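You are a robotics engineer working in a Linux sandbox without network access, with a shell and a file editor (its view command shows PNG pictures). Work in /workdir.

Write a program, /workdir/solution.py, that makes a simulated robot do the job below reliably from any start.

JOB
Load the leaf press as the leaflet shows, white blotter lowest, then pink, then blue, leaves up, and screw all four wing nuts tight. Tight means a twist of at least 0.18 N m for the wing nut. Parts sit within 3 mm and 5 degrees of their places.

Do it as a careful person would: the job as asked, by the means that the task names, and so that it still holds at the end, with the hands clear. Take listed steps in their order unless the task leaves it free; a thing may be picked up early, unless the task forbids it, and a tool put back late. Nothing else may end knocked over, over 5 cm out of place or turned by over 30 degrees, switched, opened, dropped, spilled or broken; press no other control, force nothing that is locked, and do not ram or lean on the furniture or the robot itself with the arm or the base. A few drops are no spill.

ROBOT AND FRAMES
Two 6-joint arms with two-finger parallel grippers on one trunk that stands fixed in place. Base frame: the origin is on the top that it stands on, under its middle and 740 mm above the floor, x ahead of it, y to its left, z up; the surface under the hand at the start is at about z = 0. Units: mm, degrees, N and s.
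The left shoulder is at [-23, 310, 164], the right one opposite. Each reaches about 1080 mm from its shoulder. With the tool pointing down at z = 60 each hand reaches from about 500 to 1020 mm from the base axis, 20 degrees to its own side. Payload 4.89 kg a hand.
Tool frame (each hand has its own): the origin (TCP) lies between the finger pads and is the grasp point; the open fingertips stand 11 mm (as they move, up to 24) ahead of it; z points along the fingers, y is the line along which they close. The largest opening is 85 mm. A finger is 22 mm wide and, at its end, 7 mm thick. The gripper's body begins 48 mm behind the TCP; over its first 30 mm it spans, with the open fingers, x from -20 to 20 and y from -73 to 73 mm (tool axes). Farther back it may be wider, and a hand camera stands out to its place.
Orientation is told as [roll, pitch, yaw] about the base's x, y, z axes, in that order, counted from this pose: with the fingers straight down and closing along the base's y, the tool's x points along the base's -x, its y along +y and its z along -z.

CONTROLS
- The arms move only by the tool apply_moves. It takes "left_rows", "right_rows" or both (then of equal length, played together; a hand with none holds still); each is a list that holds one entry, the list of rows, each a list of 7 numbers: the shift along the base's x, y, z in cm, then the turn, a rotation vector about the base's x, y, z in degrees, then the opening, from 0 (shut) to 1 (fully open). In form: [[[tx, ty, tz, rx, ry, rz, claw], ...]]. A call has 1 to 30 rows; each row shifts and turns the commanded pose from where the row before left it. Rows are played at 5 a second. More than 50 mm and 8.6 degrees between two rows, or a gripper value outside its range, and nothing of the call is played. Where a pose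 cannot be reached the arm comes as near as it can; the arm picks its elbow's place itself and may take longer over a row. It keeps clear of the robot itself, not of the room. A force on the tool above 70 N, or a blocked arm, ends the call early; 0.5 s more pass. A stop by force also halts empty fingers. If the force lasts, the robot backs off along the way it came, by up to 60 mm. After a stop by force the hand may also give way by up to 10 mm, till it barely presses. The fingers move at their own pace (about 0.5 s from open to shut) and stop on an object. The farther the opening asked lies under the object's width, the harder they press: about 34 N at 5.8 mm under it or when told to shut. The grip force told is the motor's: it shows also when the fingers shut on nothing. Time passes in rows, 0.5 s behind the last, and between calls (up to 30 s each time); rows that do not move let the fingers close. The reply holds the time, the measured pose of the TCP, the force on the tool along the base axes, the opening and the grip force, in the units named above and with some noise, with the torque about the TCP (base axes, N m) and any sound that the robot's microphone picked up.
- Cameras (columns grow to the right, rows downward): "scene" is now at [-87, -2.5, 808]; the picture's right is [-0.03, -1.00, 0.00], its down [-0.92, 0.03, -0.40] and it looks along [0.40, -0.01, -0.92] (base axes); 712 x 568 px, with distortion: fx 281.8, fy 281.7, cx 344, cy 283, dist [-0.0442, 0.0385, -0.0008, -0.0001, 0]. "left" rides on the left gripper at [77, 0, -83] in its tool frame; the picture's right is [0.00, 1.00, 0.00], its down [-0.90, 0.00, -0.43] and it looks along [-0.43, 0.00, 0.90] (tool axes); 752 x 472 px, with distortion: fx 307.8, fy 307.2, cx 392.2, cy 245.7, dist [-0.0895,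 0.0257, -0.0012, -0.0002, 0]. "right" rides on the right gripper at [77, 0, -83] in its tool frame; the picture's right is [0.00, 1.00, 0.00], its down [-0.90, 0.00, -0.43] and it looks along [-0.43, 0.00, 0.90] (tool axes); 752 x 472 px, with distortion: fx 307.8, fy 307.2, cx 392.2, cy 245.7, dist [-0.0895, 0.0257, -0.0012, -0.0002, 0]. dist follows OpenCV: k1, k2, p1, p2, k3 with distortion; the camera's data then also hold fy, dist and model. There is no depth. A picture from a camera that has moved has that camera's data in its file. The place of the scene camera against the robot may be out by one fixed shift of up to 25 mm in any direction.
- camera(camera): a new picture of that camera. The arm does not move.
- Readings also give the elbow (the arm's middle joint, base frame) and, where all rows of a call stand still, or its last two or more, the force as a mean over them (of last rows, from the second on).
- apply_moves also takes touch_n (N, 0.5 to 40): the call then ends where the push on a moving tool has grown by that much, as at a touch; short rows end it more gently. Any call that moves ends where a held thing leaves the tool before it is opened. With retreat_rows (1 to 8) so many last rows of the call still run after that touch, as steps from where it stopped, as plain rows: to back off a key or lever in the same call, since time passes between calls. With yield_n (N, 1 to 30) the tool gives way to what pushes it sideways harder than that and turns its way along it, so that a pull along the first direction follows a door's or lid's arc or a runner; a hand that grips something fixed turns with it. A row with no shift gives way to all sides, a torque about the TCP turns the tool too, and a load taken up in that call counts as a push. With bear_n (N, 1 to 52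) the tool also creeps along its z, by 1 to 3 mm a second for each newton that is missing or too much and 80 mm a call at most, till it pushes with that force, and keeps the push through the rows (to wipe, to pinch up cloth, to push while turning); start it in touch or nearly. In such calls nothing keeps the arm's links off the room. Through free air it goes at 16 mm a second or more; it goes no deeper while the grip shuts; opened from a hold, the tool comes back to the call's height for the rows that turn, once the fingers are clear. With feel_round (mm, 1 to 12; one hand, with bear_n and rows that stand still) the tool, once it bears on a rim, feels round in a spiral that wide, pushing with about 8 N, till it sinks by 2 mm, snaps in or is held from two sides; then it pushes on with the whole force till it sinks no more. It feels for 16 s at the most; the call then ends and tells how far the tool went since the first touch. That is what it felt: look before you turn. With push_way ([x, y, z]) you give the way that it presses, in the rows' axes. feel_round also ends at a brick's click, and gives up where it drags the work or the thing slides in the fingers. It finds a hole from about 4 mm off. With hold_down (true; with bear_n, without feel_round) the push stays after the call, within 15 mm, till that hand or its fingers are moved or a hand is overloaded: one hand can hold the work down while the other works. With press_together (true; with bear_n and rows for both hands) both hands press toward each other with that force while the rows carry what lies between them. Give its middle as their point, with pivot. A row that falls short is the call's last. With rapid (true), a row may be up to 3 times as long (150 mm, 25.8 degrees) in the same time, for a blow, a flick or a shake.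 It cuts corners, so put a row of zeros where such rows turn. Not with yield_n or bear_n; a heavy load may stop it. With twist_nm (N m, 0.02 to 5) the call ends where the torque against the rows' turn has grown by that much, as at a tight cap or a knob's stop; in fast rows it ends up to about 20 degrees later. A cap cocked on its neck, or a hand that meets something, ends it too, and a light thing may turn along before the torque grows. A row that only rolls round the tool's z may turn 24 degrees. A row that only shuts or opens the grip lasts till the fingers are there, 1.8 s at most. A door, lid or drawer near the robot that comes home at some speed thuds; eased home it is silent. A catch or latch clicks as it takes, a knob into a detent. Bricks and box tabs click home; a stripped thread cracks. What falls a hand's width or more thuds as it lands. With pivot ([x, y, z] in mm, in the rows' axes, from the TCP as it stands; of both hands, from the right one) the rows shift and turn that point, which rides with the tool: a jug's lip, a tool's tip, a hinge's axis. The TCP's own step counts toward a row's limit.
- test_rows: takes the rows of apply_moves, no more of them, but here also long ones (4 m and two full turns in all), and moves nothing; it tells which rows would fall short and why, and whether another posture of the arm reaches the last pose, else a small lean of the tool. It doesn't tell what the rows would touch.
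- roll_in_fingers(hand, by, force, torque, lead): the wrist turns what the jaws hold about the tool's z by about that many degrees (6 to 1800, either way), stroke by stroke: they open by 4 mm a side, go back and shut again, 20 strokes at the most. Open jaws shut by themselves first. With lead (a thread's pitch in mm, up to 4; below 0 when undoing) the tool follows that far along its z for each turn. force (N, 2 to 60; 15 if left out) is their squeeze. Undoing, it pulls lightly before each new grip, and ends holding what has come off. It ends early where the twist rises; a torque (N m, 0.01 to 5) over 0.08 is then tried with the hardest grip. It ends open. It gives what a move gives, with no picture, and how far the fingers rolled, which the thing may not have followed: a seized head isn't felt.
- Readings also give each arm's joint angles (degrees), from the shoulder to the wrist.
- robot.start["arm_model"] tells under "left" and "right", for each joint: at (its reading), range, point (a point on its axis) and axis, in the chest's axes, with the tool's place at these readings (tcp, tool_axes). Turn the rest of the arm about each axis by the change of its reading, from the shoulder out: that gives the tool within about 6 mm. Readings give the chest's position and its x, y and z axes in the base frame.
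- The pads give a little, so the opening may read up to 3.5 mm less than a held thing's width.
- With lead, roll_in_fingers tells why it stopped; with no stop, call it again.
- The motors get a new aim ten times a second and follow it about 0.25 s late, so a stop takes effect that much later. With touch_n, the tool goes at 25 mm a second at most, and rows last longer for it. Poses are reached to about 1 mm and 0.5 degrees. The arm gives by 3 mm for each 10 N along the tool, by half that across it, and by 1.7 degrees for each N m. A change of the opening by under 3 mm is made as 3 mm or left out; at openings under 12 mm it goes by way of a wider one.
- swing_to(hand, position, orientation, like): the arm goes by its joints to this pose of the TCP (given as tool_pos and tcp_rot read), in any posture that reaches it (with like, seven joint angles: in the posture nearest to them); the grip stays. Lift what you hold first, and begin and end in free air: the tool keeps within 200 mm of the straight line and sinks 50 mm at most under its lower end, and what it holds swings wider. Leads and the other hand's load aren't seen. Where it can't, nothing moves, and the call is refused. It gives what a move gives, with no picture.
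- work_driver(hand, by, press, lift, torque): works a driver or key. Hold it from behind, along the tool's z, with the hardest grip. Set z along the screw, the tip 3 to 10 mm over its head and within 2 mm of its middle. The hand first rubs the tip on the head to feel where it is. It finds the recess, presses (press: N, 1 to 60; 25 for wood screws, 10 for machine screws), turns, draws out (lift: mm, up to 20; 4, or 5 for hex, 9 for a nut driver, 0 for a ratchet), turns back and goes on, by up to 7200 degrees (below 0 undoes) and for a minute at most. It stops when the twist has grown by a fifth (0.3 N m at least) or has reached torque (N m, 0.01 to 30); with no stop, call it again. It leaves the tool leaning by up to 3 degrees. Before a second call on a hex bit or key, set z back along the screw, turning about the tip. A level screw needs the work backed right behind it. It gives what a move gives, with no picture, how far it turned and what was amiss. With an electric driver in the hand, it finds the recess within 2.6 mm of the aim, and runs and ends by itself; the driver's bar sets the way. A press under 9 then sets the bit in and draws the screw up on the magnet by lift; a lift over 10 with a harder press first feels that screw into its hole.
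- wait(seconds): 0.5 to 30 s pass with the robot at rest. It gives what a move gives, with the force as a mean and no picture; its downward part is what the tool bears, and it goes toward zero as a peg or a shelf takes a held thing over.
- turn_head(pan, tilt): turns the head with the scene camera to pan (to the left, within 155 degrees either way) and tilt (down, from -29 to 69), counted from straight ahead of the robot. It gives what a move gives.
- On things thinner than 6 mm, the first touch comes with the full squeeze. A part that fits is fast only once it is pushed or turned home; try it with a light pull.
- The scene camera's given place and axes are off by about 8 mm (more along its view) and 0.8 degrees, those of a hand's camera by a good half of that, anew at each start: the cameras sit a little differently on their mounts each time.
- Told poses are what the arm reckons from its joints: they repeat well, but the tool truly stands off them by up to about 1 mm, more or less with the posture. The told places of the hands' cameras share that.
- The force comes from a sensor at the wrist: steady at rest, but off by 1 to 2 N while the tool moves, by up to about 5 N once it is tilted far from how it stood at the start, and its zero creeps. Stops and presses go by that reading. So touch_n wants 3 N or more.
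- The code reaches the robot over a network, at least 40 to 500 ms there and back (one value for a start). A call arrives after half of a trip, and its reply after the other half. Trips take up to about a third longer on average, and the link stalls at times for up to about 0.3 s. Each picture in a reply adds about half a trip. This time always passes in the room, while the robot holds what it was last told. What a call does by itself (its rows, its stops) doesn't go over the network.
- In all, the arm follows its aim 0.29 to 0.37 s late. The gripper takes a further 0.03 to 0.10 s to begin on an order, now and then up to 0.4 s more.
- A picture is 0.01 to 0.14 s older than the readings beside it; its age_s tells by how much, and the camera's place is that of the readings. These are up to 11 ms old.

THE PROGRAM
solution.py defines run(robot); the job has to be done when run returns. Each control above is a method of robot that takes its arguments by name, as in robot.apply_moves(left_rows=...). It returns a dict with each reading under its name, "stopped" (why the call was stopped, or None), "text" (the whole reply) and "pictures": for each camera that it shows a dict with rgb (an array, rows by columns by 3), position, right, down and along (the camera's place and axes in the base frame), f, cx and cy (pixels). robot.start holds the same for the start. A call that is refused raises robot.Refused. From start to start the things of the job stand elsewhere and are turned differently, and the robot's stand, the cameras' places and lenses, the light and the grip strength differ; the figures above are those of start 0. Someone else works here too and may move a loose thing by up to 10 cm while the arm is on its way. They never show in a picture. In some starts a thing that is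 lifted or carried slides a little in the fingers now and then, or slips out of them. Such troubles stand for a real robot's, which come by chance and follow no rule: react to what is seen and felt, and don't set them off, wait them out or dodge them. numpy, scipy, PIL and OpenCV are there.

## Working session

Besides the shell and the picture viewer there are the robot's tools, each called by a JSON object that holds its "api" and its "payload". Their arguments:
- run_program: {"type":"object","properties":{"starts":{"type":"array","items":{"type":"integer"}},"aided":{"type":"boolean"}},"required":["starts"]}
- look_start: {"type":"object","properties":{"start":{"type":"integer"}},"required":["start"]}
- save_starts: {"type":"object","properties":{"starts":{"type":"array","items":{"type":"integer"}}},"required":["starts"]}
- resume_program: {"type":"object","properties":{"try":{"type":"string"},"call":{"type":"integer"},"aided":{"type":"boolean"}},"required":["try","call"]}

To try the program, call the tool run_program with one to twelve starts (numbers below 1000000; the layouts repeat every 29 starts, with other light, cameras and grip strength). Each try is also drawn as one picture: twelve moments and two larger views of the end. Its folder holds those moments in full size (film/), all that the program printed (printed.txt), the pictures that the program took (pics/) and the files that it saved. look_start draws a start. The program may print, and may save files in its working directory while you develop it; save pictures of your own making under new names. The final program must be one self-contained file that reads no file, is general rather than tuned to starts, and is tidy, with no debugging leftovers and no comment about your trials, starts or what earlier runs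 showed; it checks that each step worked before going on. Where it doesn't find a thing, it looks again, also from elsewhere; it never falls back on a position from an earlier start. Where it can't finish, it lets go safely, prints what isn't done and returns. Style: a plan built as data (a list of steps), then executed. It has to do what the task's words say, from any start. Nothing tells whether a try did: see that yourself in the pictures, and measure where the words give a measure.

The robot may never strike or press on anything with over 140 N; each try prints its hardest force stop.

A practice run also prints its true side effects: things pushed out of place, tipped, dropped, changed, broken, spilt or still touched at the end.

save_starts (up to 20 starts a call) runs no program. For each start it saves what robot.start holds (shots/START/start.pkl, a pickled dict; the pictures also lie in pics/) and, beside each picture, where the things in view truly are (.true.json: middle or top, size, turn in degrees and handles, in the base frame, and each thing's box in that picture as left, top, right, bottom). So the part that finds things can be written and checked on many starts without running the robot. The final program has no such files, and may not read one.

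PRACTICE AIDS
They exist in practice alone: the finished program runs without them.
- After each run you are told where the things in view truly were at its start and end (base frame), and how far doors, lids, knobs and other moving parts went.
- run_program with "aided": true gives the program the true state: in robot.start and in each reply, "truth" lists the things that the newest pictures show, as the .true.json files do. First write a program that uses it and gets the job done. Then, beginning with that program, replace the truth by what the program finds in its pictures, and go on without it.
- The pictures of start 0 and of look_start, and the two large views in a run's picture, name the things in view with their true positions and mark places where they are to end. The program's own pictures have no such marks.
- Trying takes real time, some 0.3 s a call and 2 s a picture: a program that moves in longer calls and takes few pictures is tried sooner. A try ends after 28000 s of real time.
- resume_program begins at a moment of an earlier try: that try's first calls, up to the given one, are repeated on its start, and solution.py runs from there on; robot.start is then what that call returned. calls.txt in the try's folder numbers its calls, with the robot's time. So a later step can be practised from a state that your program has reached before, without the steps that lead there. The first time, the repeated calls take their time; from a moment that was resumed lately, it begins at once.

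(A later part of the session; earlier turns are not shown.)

```bash
cd /workdir; cat src/30_parts.py; cat src/50_bench.py
```

```text
# --------------------------------------------------------------------------------- the parts
# A part's frame lies in the middle of its underside, z up; it is gripped along its y.

BASE_TOP, STOP_TOP, STUD_TOP = 14.0, 47.0, 68.0
STUDS = [(50.0, 33.0), (-50.0, -33.0), (50.0, -33.0), (-50.0, 33.0)]
STOP_HOLES = [(86.0, 0.0), (-86.0, 0.0)]
BOARD_TOP, RISER_TOP, HOLDER_TOP = 6.0, 14.0, 20.0
BOSS_TOP, WING_THICKNESS, PITCH = 9.4, 2.7, 1.0     # of a wing nut


@dataclass(frozen=True)
class Colour:
    """A stretch of hues (log red/green, log blue/green) and of log brightness, against the table's."""
    first: tuple
    last: tuple
    spread: float
    light: tuple
    shaded: "Colour" = None

    def likeness(self, tint):
        first, along = np.array(self.first), np.subtract(self.last, self.first)
        offset = tint[..., :2] - first
        offset -= np.clip(offset @ along / (along @ along), 0, 1)[..., None] * along
        offset[..., 1] /= np.hypot(1, 0.03 * np.exp(-tint[..., 1] - tint[..., 2]) / self.spread)   # dim blue is unsure
        off_light = tint[..., 2] - np.clip(tint[..., 2], *self.light)
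        likeness = 1 / (1 + ((offset ** 2).sum(-1) / self.spread ** 2 + (off_light / 0.2) ** 2) ** 2)
        return likeness if self.shaded is None else np.maximum(likeness, self.shaded.likeness(tint))


PINE = Colour((0.12, -0.14), (0.21, -0.33), 0.055, (-0.45, 1.2))
KRAFT = Colour((0.24, -0.26), (0.30, -0.38), 0.06, (-0.6, 0.7))
WALNUT = Colour((0.17, -0.05), (0.42, -0.36), 0.075, (-2.0, -0.2),
                shaded=Colour((0.25, -0.3), (0.35, -0.45), 0.08, (-2.0, -1.0)))
BRASS = Colour((0.15, -0.52), (0.32, -1.5), 0.2, (-1.8, 1.2))
WHITE = Colour((0.0, 0.0), (0.05, -0.03), 0.07, (0.1, 1.3))
PINK = Colour((0.24, 0.08), (0.36, 0.02), 0.09, (-0.4, 1.0))
BLUE = Colour((-0.18, 0.16), (-0.26, 0.24), 0.08, (0.0, 1.0))
GREEN = Colour((-0.28, -0.22), (-0.48, -0.38), 0.10, (-1.2, 0.4))
STEEL = Colour((-0.04, -0.02), (0.10, 0.10), 0.10, (-0.5, 1.3),
               shaded=Colour((-0.05, -0.15), (0.10, 0.10), 0.10, (-1.6, -0.5)))
FELT = Colour((-0.14, 0.13), (-0.20, 0.26), 0.08, (-1.5, -0.1))
TABLE = Colour((-0.04, -0.04), (0.02, 0.03), 0.07, (-0.8, 0.3))


def circle(radius, z, count=24, middle=(0, 0)):
    angles = np.arange(count) * 2 * np.pi / count
    return np.stack([middle[0] + radius * np.cos(angles), middle[1] + radius * np.sin(angles),
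                     np.full(count, float(z))], 1)


def corners(size):
    return np.array(list(itertools.product((-0.5, 0.5), (-0.5, 0.5), (0, 1)))) * size


def rim(length, width, z, spacing):
    """Edge samples (point, outward direction, whether the part's colour lies inside) of a rectangle."""
    samples = []
    for out, side, across, along in ((X, Y, length, width), (Y, X, width, length)):
        count = int(np.clip(along / spacing, 10, 36))
        for sign, place in itertools.product((-1, 1), np.linspace(2 - along / 2, along / 2 - 2, count)):
            samples.append([*(sign * across / 2 * out + place * side + z * Z), *(sign * out), 1])
    return samples


def ring(radius, z, middle=(0, 0), hole=False, count=14, coloured=1):
    """Edge samples of a disc or of a hole."""
    return [[*point, *((-1 if hole else 1) * out), coloured]
            for point, out in zip(circle(radius, z, count, middle), circle(1, 0, count))]


@dataclass(frozen=True)
class Grip:
    """A way to pinch a part: at a point of it, along one of its axes."""
    point: tuple
    width: float
    dip: float              # how far under the point the fingertips should reach
    least: float            # and how far they must
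    axis: tuple = (0, 1, 0)
    cost: float = 0.0
    level: bool = False     # the fingers close on a level line, however the part is turned
    slants: tuple = (0, 0.4)    # between which the sine of the axis's slope must lie
    spare: float = 11.0     # how much wider the fingers are as they come
    corners: bool = False   # down on the floor, only the corners of leaning pads get a hold
    rough: bool = False     # it only serves to bring a stray part to a clear spot


@dataclass(eq=False)
class Kind:
    """A sort of part: its size, its looks, the ways in which it can lie and be gripped."""
    name: str
    size: tuple
    colour: Colour
    grips: list = field(default_factory=list)
    edges: list = field(default_factory=list)       # samples on its top; without them its outline is used
    marks: list = field(default_factory=list)       # samples on its top that add to its outline
    pieces: list = None                             # convex pieces, as corner points
    rests: list = None                              # attitude on a level support, and period of its yaw
    support: float = RISER_TOP                      # the height on which it is laid out
    wobble: float = 1.0                             # how far off its attitude it tends to lie
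    drop: float = 3.0                               # how far over its seat it may be let go
    pinch: float = 5.0                              # how far under its width the fingers are told to go
    rims: tuple = (STUD_TOP,)                       # the heights on which it may catch on its way to its seat
    slack: float = 3.0                              # how far over its seat it may seem to be when it is there
    rocks: float = 0.0                              # the tilt from which it rocks upright by itself
    open_below: bool = False                        # its outline has no lower end
    sunk: float = 0.0                               # how much of it may be hidden while it stands
    wall: float = 0.0                               # how deep a wall under its top's edges looks like the top
    snug: bool = False                              # it fits its seat so closely that it may need a nudge
    play: tuple = (0.4, 1.5, 1.0)                   # by how much it tends to turn as the fingers close
    least_fit: float = 0.45                         # how well it must fit a picture in the hand for that to count

    def __post_init__(self):
        self.edges, self.marks = (np.array(samples, float).reshape(-1, 7) for samples in (self.edges, self.marks))
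        self.pieces = self.pieces or [corners(self.size)]
        self.rests = self.rests or [(np.eye(4), 180)]
        self.middle = shift(z=self.size[2] / 2)
        self.round = self.rests[0][1] == 0
        self.large = self.size[0] > 50

    def points(self):
        return np.concatenate(self.pieces)

    def bearings(self):
        """Closely spaced points on which it may rest."""
        if not self.large:
            return self.points()
        x, y = (np.linspace(-side / 2, side / 2, int(side / 5) + 2) for side in self.size[:2])
        return np.array(list(itertools.product(x, y, [0])))

    def lodgings(self, levels):
        """How it may be found (rest, height): as it is laid out, or in any rest on one of the levels."""
        rests = range(len(self.rests))
        laid_out = {(rest, self.support) for rest in rests[:1 if self.sunk else None]}
        return sorted(laid_out | set(itertools.product(rests, levels)))

    def stagings(self, pose):
        """The attitudes in which it can be set down, from this pose.  Let go half raised, it rocks into its rest."""
        attitudes = [attitude for attitude, _ in self.rests[1 if self.sunk else 0:2]]
        if self.large:
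            roll = np.degrees(np.arctan2(pose[2, 1], pose[2, 2]))
            spin = X * (roll if abs(roll) < 36 else 52 * np.sign(roll))
        else:
            spin = -Y * np.sign(pose[2, 0]) * np.clip(tilt_of(pose) - 76, 0, self.rocks)
        edge = np.sign(np.cross(spin, Z)) * self.size / 2
        return [attitudes[0] @ shift(*edge) @ turn(spin) @ shift(*-edge), *attitudes[1:]]

    def settled(self, pose):
        """How it comes to lie when it is let go in this pose."""
        if tilt_of(pose) > 60:
            return pose
        lowest = min(self.points(), key=lambda point: apply(pose, point)[2])
        return flat(*apply(pose, lowest), yaw_of(pose)) @ shift(*-lowest[:2])

    def variants(self, pose):
        """Poses that are easily taken for this one: a nut on its side may have rolled on one wing or tipped on both."""
        if not self.rocks or tilt_of(pose) < 45:
            return [pose]
        heading = flat(*(pose @ self.middle)[:3, 3], np.degrees(np.arctan2(pose[1, 2], pose[0, 2])))
        return [pose] + [heading @ turn(Y * tip) @ turn(Z * roll) @ inverse(self.middle)
                         for tip, roll in ((90, 0), (90, 18), (90, -18), (119, 0))]

    def look(self, pose):
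        """The kind as it shows in this pose, unless it is held."""
        if len(self.edges) and tilt_of(pose) > 10:
            return replace(self, edges=[])
        if not self.sunk or tilt_of(pose) > 45:
            return self
        above = [np.maximum(piece, (-np.inf, -np.inf, self.sunk)) for piece in self.pieces]
        return replace(self, pieces=above, open_below=True)


def face_grips(places, edge, thickness, dip):
    """Grips on the faces of a flat part that stands on one of its long sides."""
    return [Grip((x, y, thickness / 2), thickness, dip, 1.0, (0, 0, 1), 60 + abs(x), True, (0, 0.84), 24.0, rough=True)
            for x in places for y in (edge, -edge)]


def sheet(name, thickness, colour):
    dip, places = max(thickness / 2 + 1.5, 8 - thickness / 2), (0, 28, -28, 58, -58)
    grips = [Grip((x, 0, thickness / 2), 58.0, dip, 0.3, cost=2 * abs(x)) for x in places]
    grips += [replace(grip, cost=grip.cost / 2, level=True, slants=(0.04, 0.62), rough=True) for grip in grips]
    return Kind(name, (161.0, 58.0, thickness), colour, grips + face_grips(places, 22, thickness, 6),
                rim(161.0, 58.0, thickness, 4), pinch=3.0, drop=8.0, rims=(STUD_TOP, STOP_TOP))


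def on_side(angle, middle, height):
    """The attitude of a part that has fallen over towards x, with its middle at a height."""
    return shift(z=height) @ turn(angle * Y) @ shift(z=-middle)


def drum(*rings):
    return np.concatenate([circle(radius, z) for radius, z in rings])


def wing(sign):
    outline = [(5.0, 2.3), (11.1, 4.1), (16.0, 10.2), (16.0, 16.2), (12.9, 18.3), (8.6, 16.4), (5.0, 9.7)]
    return np.array([(x, sign * y, z) for y, z in outline for x in (-WING_THICKNESS / 2, WING_THICKNESS / 2)])


BASE = Kind("press base", (204.0, 104.0, BASE_TOP), PINE, support=0.0, wobble=0.3, edges=(
    rim(204.0, 103.4, BASE_TOP, 5)
    + [s for hole in STOP_HOLES for s in ring(4.47, BASE_TOP, hole, hole=True)]
    + [s for stud in STUDS for s in ring(1.95, STUD_TOP + 0.3, stud, count=10, coloured=0)]))
WHITE_BLOTTER = sheet("white blotter", 3.0, WHITE)
PINK_BLOTTER = sheet("pink blotter", 3.0, PINK)
BLUE_BLOTTER = sheet("blue blotter", 3.0, BLUE)
CARD = sheet("drying card", 4.0, KRAFT)
PLATE = sheet("pressing plate", 9.0, GREEN)
BATTEN = Kind("clamp batten", (92.0, 22.0, 12.0), WALNUT,
              [Grip((x, 0, 6.0), 22.0, 4.5, -1.5, cost=2 * abs(x)) for x in (0, 26, -26)]
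              + face_grips((0, 26, -26), 6, 12.0, 4),
              rim(91.6, 21.6, 12.0, 3) + [s for x in (-33, 33) for s in ring(3.9, 12.0, (x, 0), hole=True)],
              support=BOARD_TOP / 2, wobble=6.0)
WASHER = Kind("washer", (18.0, 18.0, 2.0), STEEL, [Grip((0, 0, 1.0), 18.0, 5.0, -1.0, level=True, corners=True)],
              ring(9.05, 2.0, count=40) + ring(3.25, 2.0, hole=True, count=18),
              marks=ring(3.25, 2.0, hole=True, count=18), pieces=[drum((9, 0), (9, 2))],
              rests=[(np.eye(4), 0)], drop=6.0, snug=True, play=(5.0, 0.2, 1.0))
STOP = Kind("end stop", (8.0, 8.0, 44.0), WALNUT,
            [Grip((0, 0, z), 8.0, 8.0, 1.5, cost=35 - z, level=True, rough=z < 35) for z in (35, 22, 9)],
            support=7.0, wobble=2.0, drop=0.0, sunk=14.0, rims=(BASE_TOP,), slack=5.0, snug=True, least_fit=0.88,
            pieces=[drum((3, 0), (4, 1), (4, 43), (3, 44))], rests=[(np.eye(4), 0), (on_side(90, 22, 4), 180)])
NUT = Kind("wing nut", (13.0, 32.0, 18.2), BRASS,
           [Grip((0, 0, 13.2), 32.0, 6.0, 0.0, level=True),
            Grip((0, 0, 8.7), 17.4, 5.0, -0.2, axis=(0, 0, 1), cost=25)],
           support=BOARD_TOP / 2, wobble=8.0, slack=2.5, rocks=28.0, play=(0.4, 1.5, 6.0),
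           marks=ring(2.9, BOSS_TOP, hole=True, count=24),
           pieces=[drum((6.7, 0), (5.35, BOSS_TOP)), wing(1), wing(-1)],
           rests=[(np.eye(4), 180), (on_side(90, 9.1, 6.5), 360), (on_side(119, 9.1, 5.9), 360)])

# ---------------------------------------------------------------- what is known of the table

@dataclass(eq=False)
class Part:
    kind: Kind
    pose: np.ndarray        # in the base frame; in the tool's while a hand holds it
    width: float = 0.0      # between the fingers that hold it
    origin: object = None   # the tool's pose when it took the part
    strayed: bool = False   # it no longer lies as it was laid out
    sighted: bool = False   # its pose in the hand rests on a clear view of it

    def outline(self):
        return apply(self.pose, np.concatenate([corners(np.multiply(self.kind.size, (share, 1, 1)))
                                                for share in (1, 0.5, 0)]))

    def moved(self, frame):
        return Part(self.kind, frame @ self.pose)

    def middle(self):
        return (self.pose @ self.kind.middle)[:3, 3]

    def box(self, margin=0.0):
        return self.pose @ self.kind.middle, np.add(self.kind.size, 2 * margin)

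    def stands(self):
        """Boxes round the ribs, pin or holder on which the part is laid out."""
        x, y = self.pose[:2, 3]
        if self.kind is STOP:
            return [(shift(x, y, HOLDER_TOP / 2), (50, 50, HOLDER_TOP))]
        places = [] if self.kind.support != RISER_TOP else (-48, 48) if self.kind.large else (0,)
        size = (11, 41, RISER_TOP) if self.kind.large else (9, 9, RISER_TOP)
        return [(flat(x, y, RISER_TOP / 2 - 1, yaw_of(self.pose)) @ shift(x=place), size) for place in places]


class Bench:
    """The parts that were found, those that are built in, and a map of the table under them."""
    CELL = 3.0

    def __init__(self):
        self.press = None
        self.loose = []
        self.built = []         # their poses are in the press's frame
        self.stands = []
        self.limits = (-60, -900), (LEAFLET_FOOT, 900)      # between which a part can have strayed
        self.missed = {}        # where a part of a kind was last seen before it went missing
        self.cells = plane_grid((250, 0), (330, 870), self.CELL, BOARD_TOP / 2)
        self.sums = np.full((3, *self.cells.shape[:2]), 1e-6)      # felt, bare table, weight
        self.boards = np.zeros(self.cells.shape[:2])

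    def stack(self, without=None):
        return [part.moved(self.press.pose) for part in self.built if part is not without]

    def built_at(self, kind, place):
        return next((part for part in self.built
                     if part.kind is kind and np.linalg.norm(part.pose[:2, 3] - place) < 5), None)

    def of_kind(self, kind):
        return [part for part in self.loose if part.kind is kind]

    def at_hand(self, kind):
        """The loose parts of a kind: first the strays, then the nearest to the press."""
        return sorted(self.of_kind(kind), key=lambda part: (not part.strayed, gap(part.pose, self.press.pose)[0]))

    def count(self, kind):
        return sum(part.kind is kind for part in self.loose + self.built)

    def lose(self, part):
        """Strike off a part that is not where it was."""
        self.loose = [other for other in self.loose if other is not part]
        self.missed[part.kind] = part.middle() * (1, 1, 0) + (0, 0, 10)

    def boxes(self, without=None):
        """Everything that a hand has to keep clear of."""
        return ([part.box(1.0) for part in self.loose if part is not without] + self.stands
                + [part.box() for part in [self.press, *self.stack(without)]]
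                + [(self.press.pose @ shift(x, y, STUD_TOP / 2), (6, 6, STUD_TOP)) for x, y in STUDS])

    def levels(self, place, reach):
        """The heights on which something dropped near a place may have come to lie."""
        levels = [BOARD_TOP / 2]
        for middle, size in self.boxes():
            top = middle[2, 3] + size[2] / 2
            if min(size[:2]) > 20 and box_distance(place, [(middle, size)]) < reach and top > min(levels) + 6:
                levels += [top] if all(abs(top - level) > 6 for level in levels) else []
        return levels

    def admits(self, part):
        """Whether a part that seems to be seen can be there; only one that has strayed may lie on others."""
        solid = [self.press, *self.stack()]
        for other in self.loose + solid:
            if overlap(part.kind, part.pose, other.kind, other.pose):
                distance, degrees = gap(part.pose, nearest_half_turn(other.pose, part.pose))
                distinct = other.kind.large and (distance > 12 or degrees > 10)
                if not part.strayed or other.kind is part.kind and not distinct:
                    return False
        core = apply(part.pose @ part.kind.middle, corners(np.maximum(np.subtract(part.kind.size, 8), 0) * (1, 1, 0)))
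        covers = [(middle, size - (6, 6, 0)) for middle, size in (other.box() for other in solid if other.kind.large)]
        buried = (self.floor(core, covers) - core[:, 2]).max() > 6
        within = np.all((self.limits[0] < part.middle()[:2]) & (part.middle()[:2] < self.limits[1]))
        return not part.strayed or within and abs(self.hover(part)) < 11 and not buried

    def hover(self, part):
        """How far a part seems to be over the floor or the stand that it is most likely to rest on."""
        points, support = apply(part.pose, part.kind.bearings()), part.kind.support
        lowest = points[:, 2].min()
        below = [box for box in self.boxes() if box[0][2, 3] < lowest]
        over_floor = (points[:, 2] - self.floor(points, below)).min()
        return min(over_floor, lowest - support, key=abs) if support > BOARD_TOP else over_floor

    def chart(self, picture):
        """Add what a picture shows of the felt boards and of the bare table; near views count most."""
        weight = picture.shows(self.cells) * (300 / np.linalg.norm(self.cells - picture.pose[:3, 3], axis=-1)) ** 6
        tints = picture.tint(picture.colours(picture.project(self.cells)))
        self.sums += weight * np.stack([FELT.likeness(tints), TABLE.likeness(tints), np.ones_like(weight)])
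        felt = ndimage.binary_opening(self.sums[0] > np.maximum(self.sums[1], 0.25 * self.sums[2]), np.ones((2, 2)))
        felt &= np.linalg.norm(self.cells, axis=-1) > 75
        patches, count = ndimage.label(ndimage.binary_dilation(felt, iterations=3))
        boards = np.zeros(felt.shape, np.uint8)
        for patch in range(1, count + 1):
            cells = np.argwhere(felt & (patches == patch))[:, ::-1]
            if len(cells) > 400:
                cv2.fillConvexPoly(boards, cv2.convexHull(np.int32(cells)), 1)
        self.boards = BOARD_TOP * boards

    def cell(self, points):
        """The row and the column of the map at each point."""
        cell = np.rint((points[..., 1::-1] - self.cells[0, 0, 1::-1]) / self.CELL).astype(int)
        return tuple(np.moveaxis(np.clip(cell, 0, np.array(self.boards.shape) - 1), -1, 0))

    def floor(self, points, boxes):
        """The height of whatever lies under each point."""
        heights = self.boards[self.cell(points)]
        for middle, size in boxes:
            if np.abs(middle[:2, 3] - points[0, :2]).max() < max(size) + 100:
                level = np.column_stack([points[:, :2], np.full(len(points), middle[2, 3])])
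                under = np.all(np.abs((level - middle[:3, 3]) @ middle[:3, :3]) < np.add(size, 1.0) / 2, axis=1)
                heights[under] = np.maximum(heights[under], middle[2, 3] + np.abs(middle[2, :3]) @ size / 2)
        return heights

    def clear_spots(self, kind, near, without=None):
        """For some bare spots of the table, the nearest to a point first, the level poses with room for a part."""
        boxes = self.boxes(without)
        sideways = [middle[1, 3] for middle, _ in boxes]
        x, y = self.cells[..., 0], self.cells[..., 1]
        bare = ndimage.median_filter(self.sums[1] / self.sums[2], 3) > 0.35
        bare &= (x > 60) & (x < LEAFLET_FOOT - 30) & (y > min(sideways) - 40) & (y < max(sideways) + 40)
        bare &= box_distance(self.cells, [(shift(z=BOARD_TOP / 2 - m[2, 3]) @ m, size) for m, size in boxes]) > 5
        radius = (kind.size[1] if kind.large else max(kind.size)) / 2 + 22
        room = ndimage.distance_transform_edt(bare & (self.boards == 0)) * self.CELL - radius
        places, yaws = self.cells[room > 0][::3] * (1, 1, 0), np.arange(0, 360, 30)
        ends = circle((kind.size[0] - kind.size[1]) / 2 * kind.large, 0, len(yaws))
        rooms = np.minimum(*(room[self.cell(places[:, None] + sign * ends)] for sign in (1, -1)))
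        spots = []
        for index in np.argsort(np.linalg.norm(places - near, axis=1) - 4 * np.clip(rooms, 0, 20).mean(1)):
            if rooms[index].max() > 0 and all(np.linalg.norm(places[index] - other[0][:3, 3]) > 70 for other in spots):
                spots.append([flat(*places[index], yaw) for yaw in yaws[rooms[index] > 0]])
        return spots[:6]
```

```bash
cd /workdir; cat src/55_planner.py; cat src/60_looking.py
```

```text
# ------------------------------------------------------------------------ choosing the grasps

LEANS = (0, 10, -10, 18, -18, 25, -25, 32, -32, 40, -40, 50, -50, 58, -58)
RELEASE_OPENING = 8.0   # by which the fingers open to let go
CLEAR_OF_WINGS = 43.0   # the opening with which the fingers pass round a nut


@dataclass
class Hold:
    """One hand's way of taking a part from where it lies."""
    arm: Arm
    grip: Grip
    spin: float
    lean: float
    tool: np.ndarray = None     # the tool's pose in the part's frame, as it takes the part
    carrying: np.ndarray = None     # and once the fingers have closed
    width: float = 0.0
    grounded: bool = False      # the fingertips have to go right down to the floor
    cost: float = 0.0
    room: float = None          # what the arm's lack of room adds to the cost, once that is known

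    @property
    def opening(self):
        return self.width + self.grip.spare


@dataclass
class Move:
    """Taking a part to a seat in the press or, on its way there, to a clear spot."""
    hold: Hold
    target: np.ndarray          # the part's pose; a seat's is in the press's frame
    stops: int                  # how often it is yet to be set down on the table, this time included


def centred(pose, grip):
    """A part's pose in the tool once the fingers have closed on it: in their middle, and square to them."""
    axis, point = pose[:3, :3] @ grip.axis, apply(pose, grip.point)
    if grip.level and not grip.axis[2]:
        axis = pose[:3, 2]
        aligned = axis if grip.slants[0] else unit(axis * (1, 0, 1))
    else:
        aligned = unit(axis * (0, 1, 0))
    spin = unit(np.cross(axis, aligned)) * np.degrees(np.arccos(min(axis @ aligned, 1)))
    return shift(*point * (1, 0, 1)) @ turn(spin) @ shift(*-point) @ pose


def leaning_cost(pose):
    lean = 180 - tilt_of(pose)
    return np.inf if lean > 63 else 0.4 * lean + lean ** 2 / 100


class Planner:
    def __init__(self, rig, bench):
        self.rig, self.bench = rig, bench
        self.refused = []       # tool poses that an arm turned out not to manage
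        self.chance = np.random.default_rng(0)

    def room_cost(self, arm, poses, opening, boxes, guard=GUARD):
        """How awkward it is to lower a hand to each of these poses; infinite if it cannot be done."""
        if any(other is arm and max(np.divide(gap(pose, poses[0]), (25, 14))) < 1 for other, pose in self.refused):
            return np.inf
        joints = []
        for pose in poses:
            for raised in (pose, self.rig.raised(pose, 25), shift(z=25) @ self.rig.lifted(pose, opening)):
                joints.append(arm.solve(raised))
                if joints[-1] is None:
                    return np.inf
        joints = np.array(joints)
        if np.abs(np.diff(joints[:, 5])).max() > 180:
            return np.inf
        own, free, radii = arm.clearance(joints, opening, None, boxes, guard=guard)
        spare = (free - 0.15 * (radii - 3.8)).min(0)
        if own.min() < 0 or spare.min() < -0.1:
            return np.inf
        own = min(own.min(), self.rig.best_parking(arm, joints, opening, guard)[1])
        if own < 0:
            return np.inf
        return (2 * max(0, 50 - guard - own) + 0.4 * max(0, 10 - spare[radii > 7].min()) ** 2
                + max(0, 35 - joints[:, 2].min()) + max(0, np.abs(joints[:, 5]).max() - 150))

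    def shaped(self, part, hold, boxes, lenience=0.0):
        """The hold worked out for where the part lies, or None if the fingers cannot get at it so."""
        grip, point = hold.grip, apply(part.pose, hold.grip.point)
        if part.kind.round or hold.spin == 0:
            closing = (part.pose @ turn(Z * hold.spin))[:3, :3] @ grip.axis
        else:
            closing = -part.pose[:3, :3] @ grip.axis
        slant, width = abs(closing[2]), grip.width
        if not grip.slants[0] <= slant <= grip.slants[1] or grip.axis[2] and point[2] < part.middle()[2] - 3:
            return None
        if grip.level:
            closing = unit(closing * (1, 1, 0))
            point = point - slant * width / 2 * Z * (not part.kind.round and not grip.axis[2])
            width = width * np.sqrt(1 - slant ** 2) + part.kind.size[2] * slant if grip.slants[0] else width
        down = unit(closing[2] * closing - Z)
        pose = np.eye(4)
        pose[:3, :3] = np.stack([np.cross(closing, down), closing, down], 1) @ turn(Y * hold.lean)[:3, :3]
        sine, cosine = abs(np.sin(np.radians(hold.lean))), np.cos(np.radians(hold.lean))
        tips = np.concatenate([fingertips(width + more) for more in np.linspace(0, grip.spare, 3)])
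        dip = grip.dip
        for _ in range(3):
            inset = np.clip(0.55 * dip / sine, 0, FINGER_WIDTH / 2) if sine else FINGER_WIDTH / 2
            inset = 0.6 if grip.corners and dip < 4 else inset
            depth = (dip - inset * sine) / cosine
            on_pad = np.sign(pose[2, 0]) * (inset - FINGER_WIDTH / 2) * X + (tip_reach(width) - depth) * Z
            pose[:3, 3] = point - pose[:3, :3] @ on_pad
            points = apply(pose, tips)
            too_low = (self.bench.floor(points, boxes) + 0.5 - points[:, 2]).max()
            if too_low < 0.05:
                break
            dip -= too_low
        if too_low > 0.3 or depth < grip.least - lenience or grip.corners and dip < 4 and not 12 < abs(hold.lean) < 45:
            return None
        cost = (grip.cost + 8 * (grip.dip - dip) + leaning_cost(pose) + abs(hold.lean) * part.kind.size[0] / 80
                + 60 * slant + 12 * (hold.arm.parking is not None))
        return replace(hold, tool=inverse(part.pose) @ pose, carrying=inverse(centred(inverse(pose) @ part.pose, grip)),
                       width=width, cost=cost, room=None, grounded=dip < 3)

    def holds(self, part, boxes, leans=LEANS):
        """Every way in which fingers can take a part."""
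        spins = np.arange(0, 360, 30) + self.chance.uniform(0, 30) * part.strayed if part.kind.round else (0, 180)
        found = [self.shaped(part, Hold(*choice), boxes)
                 for choice in itertools.product(self.rig.arms, part.kind.grips, spins, leans)]
        return list(filter(None, found))

    def room_to_take(self, part, hold, boxes):
        if hold.room is None:
            hold.room = self.room_cost(hold.arm, [part.pose @ hold.tool], hold.opening, boxes)
        return hold.room

    def release(self, width, pose, boxes):
        """How far over its place a part has to be let go, so that the fingertips stay clear."""
        points = apply(pose, np.concatenate([fingertips(width), fingertips(width + RELEASE_OPENING)]))
        return max(0.0, (self.bench.floor(points, boxes) + 0.3 - points[:, 2]).max())

    def placing_cost(self, kind, hold, target, stops, boxes):
        pose = target @ hold.carrying
        drop = self.release(hold.width, pose, boxes)
        if drop > max(kind.drop, 3.5 * bool(stops)) or kind is NUT and not stops and tilt_of(pose) < 164:
            return np.inf
        opening = hold.width + RELEASE_OPENING
        return 3 * drop + self.room_cost(hold.arm, [shift(z=drop) @ pose], opening, boxes, SAFE_GUARD)

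    def best_move(self, part, holds, targets, stops, boxes):
        """The cheapest pair of a hold and a target; the targets differ only in their yaw."""
        best, least = None, np.inf
        frame = np.eye(4) if stops else self.bench.press.pose
        holds = [hold for hold in holds if stops or not hold.grip.rough]
        costs = [hold.cost + leaning_cost(targets[0] @ hold.carrying) for hold in holds]
        for fixed, hold in sorted(zip(costs, holds), key=lambda entry: entry[0]):
            for target in targets:
                if fixed >= least - 5 or fixed + self.room_to_take(part, hold, boxes) >= least - 5:
                    break
                cost = fixed + hold.room + self.placing_cost(part.kind, hold, frame @ target, stops, boxes)
                if cost < least:
                    best, least = Move(hold, target, stops), cost
        return best

    def next_move(self, part, seats, most=2, holds=None, boxes=None):
        """The move to one of the seats or else the first move of a way there, with at most so many stops."""
        kind = part.kind
        boxes = boxes or self.bench.boxes(part)
        holds = holds or self.holds(part, boxes, LEANS[:1] if kind is NUT and not most else LEANS)
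        holds = [hold for hold in holds if part.strayed or not hold.grip.rough]
        move = self.best_move(part, holds, seats, 0, boxes)
        if move or not most:
            return move
        near = (part.middle() + self.bench.press.middle()) / 2
        spots = self.bench.clear_spots(kind, near, part)
        for stops in range(1, most + 1):
            for attitude, spot in itertools.product(kind.stagings(part.pose)[:stops], spots):
                targets = [pose @ attitude for pose in spot]
                for _ in range(3):
                    move = targets and self.best_move(part, holds, targets, stops, boxes)
                    if not move:
                        break
                    if self.next_move(Part(kind, kind.settled(move.target)), seats, stops - 1, boxes=boxes):
                        return move
                    targets = [target for target in targets if gap(target, move.target)[1] > 45]
        return None

    def clear_ways(self, part, boxes):
        """Level shifts along which a part can slide freely, with its pose after each; the roomiest end first."""
        bench, points = self.bench, apply(part.pose, part.kind.bearings())
        limits = np.maximum(bench.floor(points, boxes), points[:, 2].min()) + 2
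        lying = flat(*part.pose[:3, 3], yaw_of(part.pose)) if part.kind.large else part.pose
        upright = [(shift(z=-middle[2, 3]) @ middle, size) for middle, size in boxes]

        def room_at(places):
            to_feet = np.linalg.norm(places[:, None, :2] - self.rig.feet[:, :2], axis=-1) - (95, 125, 125)
            return min(box_distance(places * (1, 1, 0), upright).min(), to_feet.min(), 60)
        least = min(room_at(points) + 5, 10)
        found = []
        for heading, whim in zip(circle(10.0, 0, 16), self.chance.normal(0, 4, 16)):
            for way in itertools.takewhile(lambda way: np.all(bench.floor(points + way, boxes) < limits),
                                           np.outer(range(1, 13), heading)):
                ends = apply(shift(*way) @ lying, part.kind.bearings())
                floor, room, length = bench.floor(ends, boxes), room_at(ends), np.linalg.norm(way)
                if length > 25 and room >= least and 60 < ends[:, 0].min() and ends[:, 0].max() < LEAFLET_FOOT - 30:
                    pose = shift(*way[:2], (floor - ends[:, 2]).max()) @ lying
                    found.append((room - 2 * np.ptp(floor) - 0.1 * length + whim, way, pose))
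        return [entry[1:] for entry in sorted(found, key=lambda entry: -entry[0])]

    def drags(self, part, way):
        """Poses (cost, pose) of shut fingers that stand on a part, and the shift that takes it along a way."""
        if part.kind.large:
            tops = apply(part.pose, np.outer((0, 0.25, -0.25), X) * part.kind.size + part.kind.size[2] * Z)
        else:
            top = np.append(part.middle()[:2], apply(part.pose, part.kind.points())[:, 2].max())
            tops = [top, *(top + circle(5.0, 0, 6))]
        return [(abs(lean) + 20 * bool(rank),
                 shift(*top) @ pointing(yaw_of(part.pose) + yaw, lean) @ shift(z=-tip_reach(0)))
                for (rank, top), yaw, lean in itertools.product(enumerate(tops), range(0, 360, 45), (0, 15, -15))], way

    def shoves(self, part, way):
        """Poses (cost, pose) of shut fingers that stand behind a part, and the shift that takes it along a way."""
        ahead, middle = unit(way), part.middle()
        behind = ((middle - apply(part.pose, part.kind.points())) @ ahead).max() + FINGER_THICKNESS + 4
        track = np.linspace(middle - (behind + FINGER_THICKNESS) * ahead, middle + way, 30)
        start = (middle - behind * ahead) * (1, 1, 0) + (self.bench.floor(track, []).max() + 1.5) * Z
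        starts = []
        for side, lean in itertools.product((90, -90), LEANS[:1] + LEANS[3:]):
            pose = pointing(np.degrees(np.arctan2(ahead[1], ahead[0])) + side, lean)
            corner = np.array([-np.sign(pose[2, 0].round(3)) * FINGER_WIDTH / 2, 0, tip_reach(0)])
            starts.append((abs(lean), shift(*start) @ pose @ shift(*-corner)))
        return starts, way + (behind - 10) * ahead

    def freeing(self, part, seats, strokes):
        """For a part that no fingers get round: a hand, its pose, and the shift by which it frees the part."""
        boxes, known, tried, fallback = self.bench.boxes(part), {}, Counter(), None

        def cost(arm, pose):
            key = arm.name, pose.round(1).tobytes()
            if key not in known:
                known[key] = self.room_cost(arm, [shift(z=3) @ pose], 0, boxes)
            return known[key]
        for way, end in self.clear_ways(part, boxes):
            heading = tuple(unit(way).round(2))
            tried[heading] += 1
            if tried[heading] not in (1, 4):
                continue
            starts, way = strokes(part, way)
            ranked = sorted(((more + cost(arm, pose), arm, pose) for more, pose in starts for arm in self.rig.arms),
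                            key=lambda entry: entry[0])
            clear = ((arm, pose, way) for total, arm, pose in ranked[:8] if total < np.inf and self.room_cost(
                arm, [shift(z=3) @ step for step in straight(pose, shift(*way) @ pose, 20)], 0, boxes) < np.inf)
            stroke = next(clear, None)
            if stroke and self.next_move(Part(part.kind, end), seats, 1, boxes=boxes):
                return stroke
            fallback = fallback or stroke
        return fallback

    def stroke(self, nut, most):
        """The hand, its pose over the flats of the wings, and the angle for the next stroke at a nut on its stud."""
        x, y, z = nut.pose[:3, 3]
        height = max(z + BOSS_TOP, STUD_TOP) + 2 + tip_reach(WING_THICKNESS)
        starts = [self.bench.press.pose @ shift(x, y, height) @ pointing(yaw_of(nut.pose) + more) for more in (90, 270)]
        boxes = self.bench.boxes(nut)
        arms = sorted(self.rig.arms, key=lambda arm: arm.parking is not None)
        for guard, angle, arm in itertools.product((SAFE_GUARD, GUARD), (most, most * 2 / 3, most / 3), arms):
            costs = [self.room_cost(arm, [start, *rolled(start, angle, 30)], CLEAR_OF_WINGS, boxes, guard)
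                     for start in starts]
            if min(costs) < np.inf:
                return arm, starts[np.argmin(costs)], angle
        self.refused.clear()
        raise Trouble("no hand has room to turn the wing nut")

# ----------------------------------------------------------------------------------- looking

CAMERA_PLACE = np.array([77.0, 0.0, -83.0])
SIGHT_LINE = unit(np.array([-0.33, 0.0, 0.94]))     # passes the picture's middle on the side away from the fingers
< truncated lines 273-301 >
...nd.middle) if kind.large and pose[2, 2] < 0 else pose


class Scout:
    """Finds and measures things with the hands' cameras."""

    def __init__(self, rig, bench):
        self.rig, self.bench = rig, bench
        self.sweeps = itertools.cycle(SWEEPS)

    def snap(self, arm):
        return Picture(self.rig.robot.camera(camera=arm.name)["pictures"][arm.name], arm)

    def views(self, arm, target, distance, count=1, sway=0.0):
        """Pictures of a point from up to so many sides, which differ as much as they can."""
        other = self.rig.other(arm)
        if arm.held or np.linalg.norm(target - arm.root) > 1100:
            return
        self.rig.park(other, other.parking or PARK_PANS[0])
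        poses, taken = viewpoints(self.rig, arm, target, distance, sway), []
        for _ in range(min(count + 4, len(poses))):
            pose = max(poses, key=lambda pose: min([gap(pose, earlier)[1] for earlier in taken], default=0))
            poses = [other for other in poses if other is not pose]
            with suppress(OutOfReach):
                self.rig.travel(arm, pose, FULL_OPENING)
                taken.append(pose)
                yield self.snap(arm)
            if len(taken) == count:
                return

    def aside(self, arm, pose, part, opening, offsets):
        """A picture of a part from one side of a pose, taken at travelling height; None if there is no room."""
        across = unit(pose[:3, 1] * (1, 1, 0))
        other = self.rig.other(arm)
        self.rig.make_room(arm, [pose], opening)
        places = []
        for (back, side), sign in itertools.product(offsets, (1, -1)):
            place = shift(*(back * np.cross(across, Z) + sign * side * across)) @ pose
            place = self.rig.lifted(place, opening, arm.load())
            points, joints = apply(inverse(place), part.outline()), arm.solve(place)
            in_view = unit((points.mean(0) - CAMERA_PLACE) * (1, 0, 1)) @ SIGHT_LINE > 0.88
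            hidden = blocked(CAMERA_PLACE, points, finger_boxes(opening)).mean()
            if joints is not None and in_view and hidden < (0.5 if part.kind.large else 0.1):
                room = arm.clearance(joints, opening, other.capsules(other.joints), load=arm.load())[0][0]
                detour = gap(arm.pose, place)[0] / 80 if arm.held else 0
                places += [(len(places) // 2 - min(room, 55) / 15 + detour, place)] if room > 5 else []
        for _, place in sorted(places, key=lambda entry: entry[0]):
            with suppress(OutOfReach):
                self.rig.cross(arm, place, opening, 2)
                return self.snap(arm)
        return None

    # -- the table as a whole

    def sweep(self, targets, distance):
        """Pictures of the whole table; each hand takes its own half."""
        pictures = []
        for arm in sorted(self.rig.arms, key=lambda arm: arm.parking is not None):
            side = np.sign(arm.root[1])
            taken = [picture for x, y in targets
                     for picture in self.views(arm, np.array([x, side * y, 10.0]), distance)]
            if arm.grey is None and taken:
                arm.grey = np.median([picture.grey for picture in taken[:3]], 0)
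            for picture in taken:
                picture.grey = picture.table_colour()
            pictures += taken
        return pictures

    def take_stock(self, pictures, wanted):
        """Enter the parts as they are laid out, the large ones first."""
        bench = self.bench
        for kind in sorted(wanted, key=lambda kind: -np.prod(kind.size)):
            found = [entry for picture in pictures
                     for entry in self.candidates(picture, kind, picture.aim(), 280, strayed=False)]
            for trust, pose, result in apart(kind, found)[:wanted[kind]]:
                hover = bench.hover(Part(kind, pose))
                part = Part(kind, result.sightings[0].picture.raised(pose, -hover * (abs(hover) < 8)))
                log('candidate', kind.name, round(trust, 2), desc(kind, part.pose)) if trust < .8 else 0
                if trust > 0.45:
                    bench.loose.append(part)
                    bench.stands += part.stands()

    def candidates(self, picture, kind, place, reach, strayed):
        """Parts of a kind (trust, pose, fit) that a picture shows near a place and that are not yet known."""
        found = detect(picture, kind, place, reach, self.bench.levels(place, reach) if strayed else ())
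        return [entry for entry in found if self.bench.admits(Part(kind, entry[1], strayed=strayed))]

    def looks_round(self, place):
        """Pictures of the table round a place, from ever more sides."""
        arms = sorted(self.rig.arms, key=lambda arm: np.linalg.norm(arm.pose[:3, 3] - place))
        for (distance, count), arm in itertools.product(((270, 3), (215, 3)), arms):
            for picture in self.views(arm, place, distance, count, 40):
                self.bench.chart(picture)
                yield picture

    def agreed(self, kind, place, pictures, guesses):
        """The stray part near a place, at one of the guessed poses or askew, on which two pictures agree."""
        bench = self.bench
        if kind.large:
            known = [other.outline() for other in bench.loose + bench.stack() if other.kind.colour is kind.colour]
            guesses = itertools.chain(guesses, spot_askew(pictures, kind, place, known))
        best, most = None, 0.6 if kind.large else SURE
        for guess in guesses:
            result = self.refit(Part(kind, guess), pictures)
            part = Part(kind, face_up(kind, result.pose), strayed=True)
            if result.trust() > most and bench.admits(part):
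                best, most = part, result.trust()
            if most > 0.92:
                break
        log('candidate', kind.name, round(most, 2), best and desc(kind, best.pose))
        return best

    def search_round(self, kind, place, most=None):
        """Look round a place, at most so often, for a part that has strayed; tells whether it was found."""
        seen = []
        for picture in itertools.islice(self.looks_round(place), most):
            guesses = []
            for _, pose, _ in self.candidates(picture, kind, place, 170, strayed=True):
                guesses += [pose] if all(max(gap(pose, other)) > 5 for other in guesses) else []
            for earlier, more in seen[:-3:-1]:
                if part := self.agreed(kind, place, [picture, earlier], guesses[:12] + more[:12]):
                    self.bench.loose.append(part)
                    return True
            seen.append((picture, guesses))
        return False

    def search(self, kind, place):
        """Look for a part of a kind that is missing: round a place, if one is given, then everywhere."""
        if place is None or not self.search_round(kind, place):
            found = [entry for picture in self.sweep(*next(self.sweeps))
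                     for entry in self.candidates(picture, kind, picture.aim(), 280, strayed=True)]
            for _, pose, _ in apart(kind, found)[:3]:
                if self.search_round(kind, Part(kind, pose).middle(), 3):
                    break

    def find_press(self, pictures):
        found = apart(BASE, [entry for picture in pictures
                             for entry in detect(picture, BASE, picture.aim(), 280, FALSE_LEVELS)])
        if not found or found[0][0] < 0.5:
            raise Trouble("the press base was not found")
        self.bench.press = Part(BASE, found[0][1])

    def find_press_again(self):
        """Look for the press, with what is built on it, round the place where it was."""
        press, before = self.bench.press, self.bench.press.pose
        for picture in self.looks_round(press.middle()):
            for _, pose in [*spot(picture, BASE, press.middle(), 200, 0, before[2, 3])[:3], (0, before)]:
                press.pose = nearest_half_turn(pose, before)
                if self.measure_press([picture]):
                    return
                press.pose = before
        raise Trouble("the press was not found again")

    # -- the cameras' true places

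    def sight_press(self, arm):
        """Sightings of the bare press base from several sides."""
        sightings, middle = [], self.bench.press.middle()
        for picture in itertools.chain(*(self.views(arm, middle, 215, 3, sway) for sway in (90, -90))):
            found = detect(picture, BASE, middle, 150, FALSE_LEVELS)
            if found and found[0][0] > SURE:
                sightings.append(sight(picture, BASE, nearest_half_turn(found[0][1], self.bench.press.pose), 2))
        if len(sightings) < 4:
            raise Trouble(f"the {arm.name} camera did not see enough of the press base")
        return sightings

    def calibrate(self, arm, sightings, height, doubt):
        """Solve for the camera's true place and for the press, whose top is at about that height."""
        x, y, _ = self.bench.press.pose[:3, 3]
        level = flat(x, y, height - BASE_TOP, yaw_of(self.bench.press.pose))

        def misses(step):
            return np.concatenate([s.misses(level @ nudge(step[6:]), s.picture.told @ nudge(step[:6]))
                                   for s in sightings])
        step = np.zeros(12)
        for scale in (60, 10, 2, 0.7):
            step = robust_solve(misses, step, (6, 6, 8, 1, 1, 1, 50, 50, doubt, 0.1, 0.1, 20), scale)
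        if np.mean(np.abs(misses(step)) < 0.9) < 0.8:
            raise Trouble(f"the {arm.name} camera's views of the press base do not agree")
        arm.eye = nudge(step[:6])
        self.bench.press.pose = level @ nudge(step[6:])

    # -- single things

    def measure_press(self, pictures, load=None):
        """Refresh the press's pose; tells whether the pictures show it where it was."""
        boxes = [part.box(1.5) for part in self.bench.stack() + [part for part in self.bench.loose if part.strayed]]
        pictures = [picture.behind(boxes + ([load.moved(picture.tool).box(2.5)] if load else []))
                    for picture in pictures]
        result = fit(pictures, BASE, self.bench.press.pose, (3, 3, 0.7, 0.1, 0.1, 2))
        log('press', desc(BASE, result.pose), 'q %.2f s %.2f c %.2f' % (result.quality, result.shown, result.colour))
        if result.trust(0.15) > SURE:
            x, y, z = result.pose[:3, 3]
            self.bench.press.pose = flat(x, y, z, yaw_of(result.pose))
        return result.trust(0.15) > SURE

    def refit(self, part, pictures):
        """The best fit of a loose part at about its known pose; if the pictures allow it, at rest on its support."""
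        kind, first = part.kind, pictures[0]

        def attempt(pose, doubt):
            wobble = max(kind.wobble, min(tilt_of(pose), 20) / 2 * (kind.large or kind is WASHER))
            spread = 3, 3, doubt, wobble, wobble, 4
            return fit(pictures, kind.look(pose), pose, spread, reaches=(10, 6, 4, 2.5, 2))
        heights, leeway = ((0,), 8) if len(pictures) == 1 else ((0, 5, -5), 2.5)
        free = max((attempt(first.raised(pose, height), 3) for pose in kind.variants(part.pose) for height in heights),
                   key=Fit.trust)
        if kind.large and free.trust() < 0.8:
            along = max((attempt(free.pose @ shift(x), 3) for x in LENGTHWISE), key=Fit.trust)
            free = along if along.trust() > free.trust() + 0.12 else free
        hover = self.bench.hover(Part(kind, free.pose))
        resting = attempt(first.raised(free.pose, -hover), 0.3)
        log('  refit', 'free %.2f hover %.1f rest %.2f' % (free.trust(), hover, resting.trust()))
        return resting if abs(hover) < leeway and resting.trust() > free.trust() - 0.12 else free

    def measure_nut(self, nut, picture, weight):
        """Refresh the turn and, with that weight, the height of a nut on its stud; tells whether it is there."""
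        press = self.bench.press.pose
        best = max((fit([picture], NUT, press @ shift(z=higher) @ nut.pose @ turn(Z * yaw), (0.4, 0.4, 2, 1, 1, 8),
                        reaches=(8, 5, 3, 2)) for yaw in range(0, 180, 20) for higher in (0, 3)), key=Fit.trust)
        pose = inverse(press) @ best.pose
        log('nut', nut.pose[2, 3].round(1), pose[:3, 3], 'yaw %.0f tilt %.0f t %.2f' % (wrap(yaw_of(pose) - yaw_of(nut.pose), 180), tilt_of(pose), best.trust()))
        if best.trust() > 0.5:
            nut.pose = flat(*nut.pose[:2, 3], nut.pose[2, 3] + weight * (pose[2, 3] - nut.pose[2, 3]), yaw_of(pose))
        return best.trust() > 0.5

    def measure_held(self, arm, picture, refine=True):
        """Refresh the pose of what the hand holds; tells whether it has slid or turned in the fingers.

        The camera lies in the plane in which a part can slide, so it tells little about the way along its view.
        """
        part, tool = arm.held, picture.tool
        level = flat(0, 0, 0, np.degrees(np.arctan2(-tool[0, 1], tool[1, 1])))
        looks = [part.kind] + [replace(WASHER, wall=1.6)] * (part.kind is WASHER)
        cock, sway, twist = part.kind.play

        def merit(result):
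            return (result.quality * min(1, result.shown / 0.25)
                    - 0.004 * np.abs(result.step[[0, 1, 2, 4]]).sum())

        def attempt(axes, spread, slide=0, tip=0, along=0):
            guess = [*axes[:3, :3].T @ (tool[:3, 2] * slide + (tool @ part.pose)[:3, 0] * along), 0, tip, 0]
            return max((fit([picture], look, tool @ part.pose, spread, axes, (7, 4, 2.5, 2), guess) for look in looks),
                       key=merit)
        steady = attempt(level, (1.5, 1, 0.1, cock, sway, twist))
        slid = max((attempt(tool, (0.7, 1, 8, cock, sway, twist), slide) for slide in (0, 5, -5, 10)), key=merit)
        lead = 0.1 if abs(steady.step[0]) < 1.6 else -0.1
        moved = np.linalg.norm(slid.step[:3]) > 2 and merit(slid) > merit(steady) + lead
        best = slid if moved else steady
        if part.kind.large and merit(best) < 0.72:
            along = max((attempt(level, (12, 1, 0.1, cock, sway, twist), along=x) for x in LENGTHWISE[:4]), key=merit)
            best, moved = (along, True) if merit(along) > max(merit(best) + 0.12, 0.72) else (best, moved)
        if merit(best) < 0.6:
            turned = max((attempt(level, (3, 1, 5, cock, 20, twist), *guess) for guess in itertools.product(
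                (0, 4, -3), (4, -4, 9, -9, 16, -16, 25, -25))), key=merit)
            best, moved = (turned, True) if merit(turned) > merit(best) + 0.25 else (best, moved)
        log('held', 'MOVED' * int(moved), steady.step, '%.2f' % merit(steady), slid.step, '%.2f' % merit(slid), *([best.step, merit(best)] if best is not slid and best is not steady else []))
        if merit(best) > part.kind.least_fit and (moved or refine):
            part.pose, part.sighted = inverse(tool) @ best.pose, merit(best) > 0.8
        return moved and merit(best) > part.kind.least_fit
```

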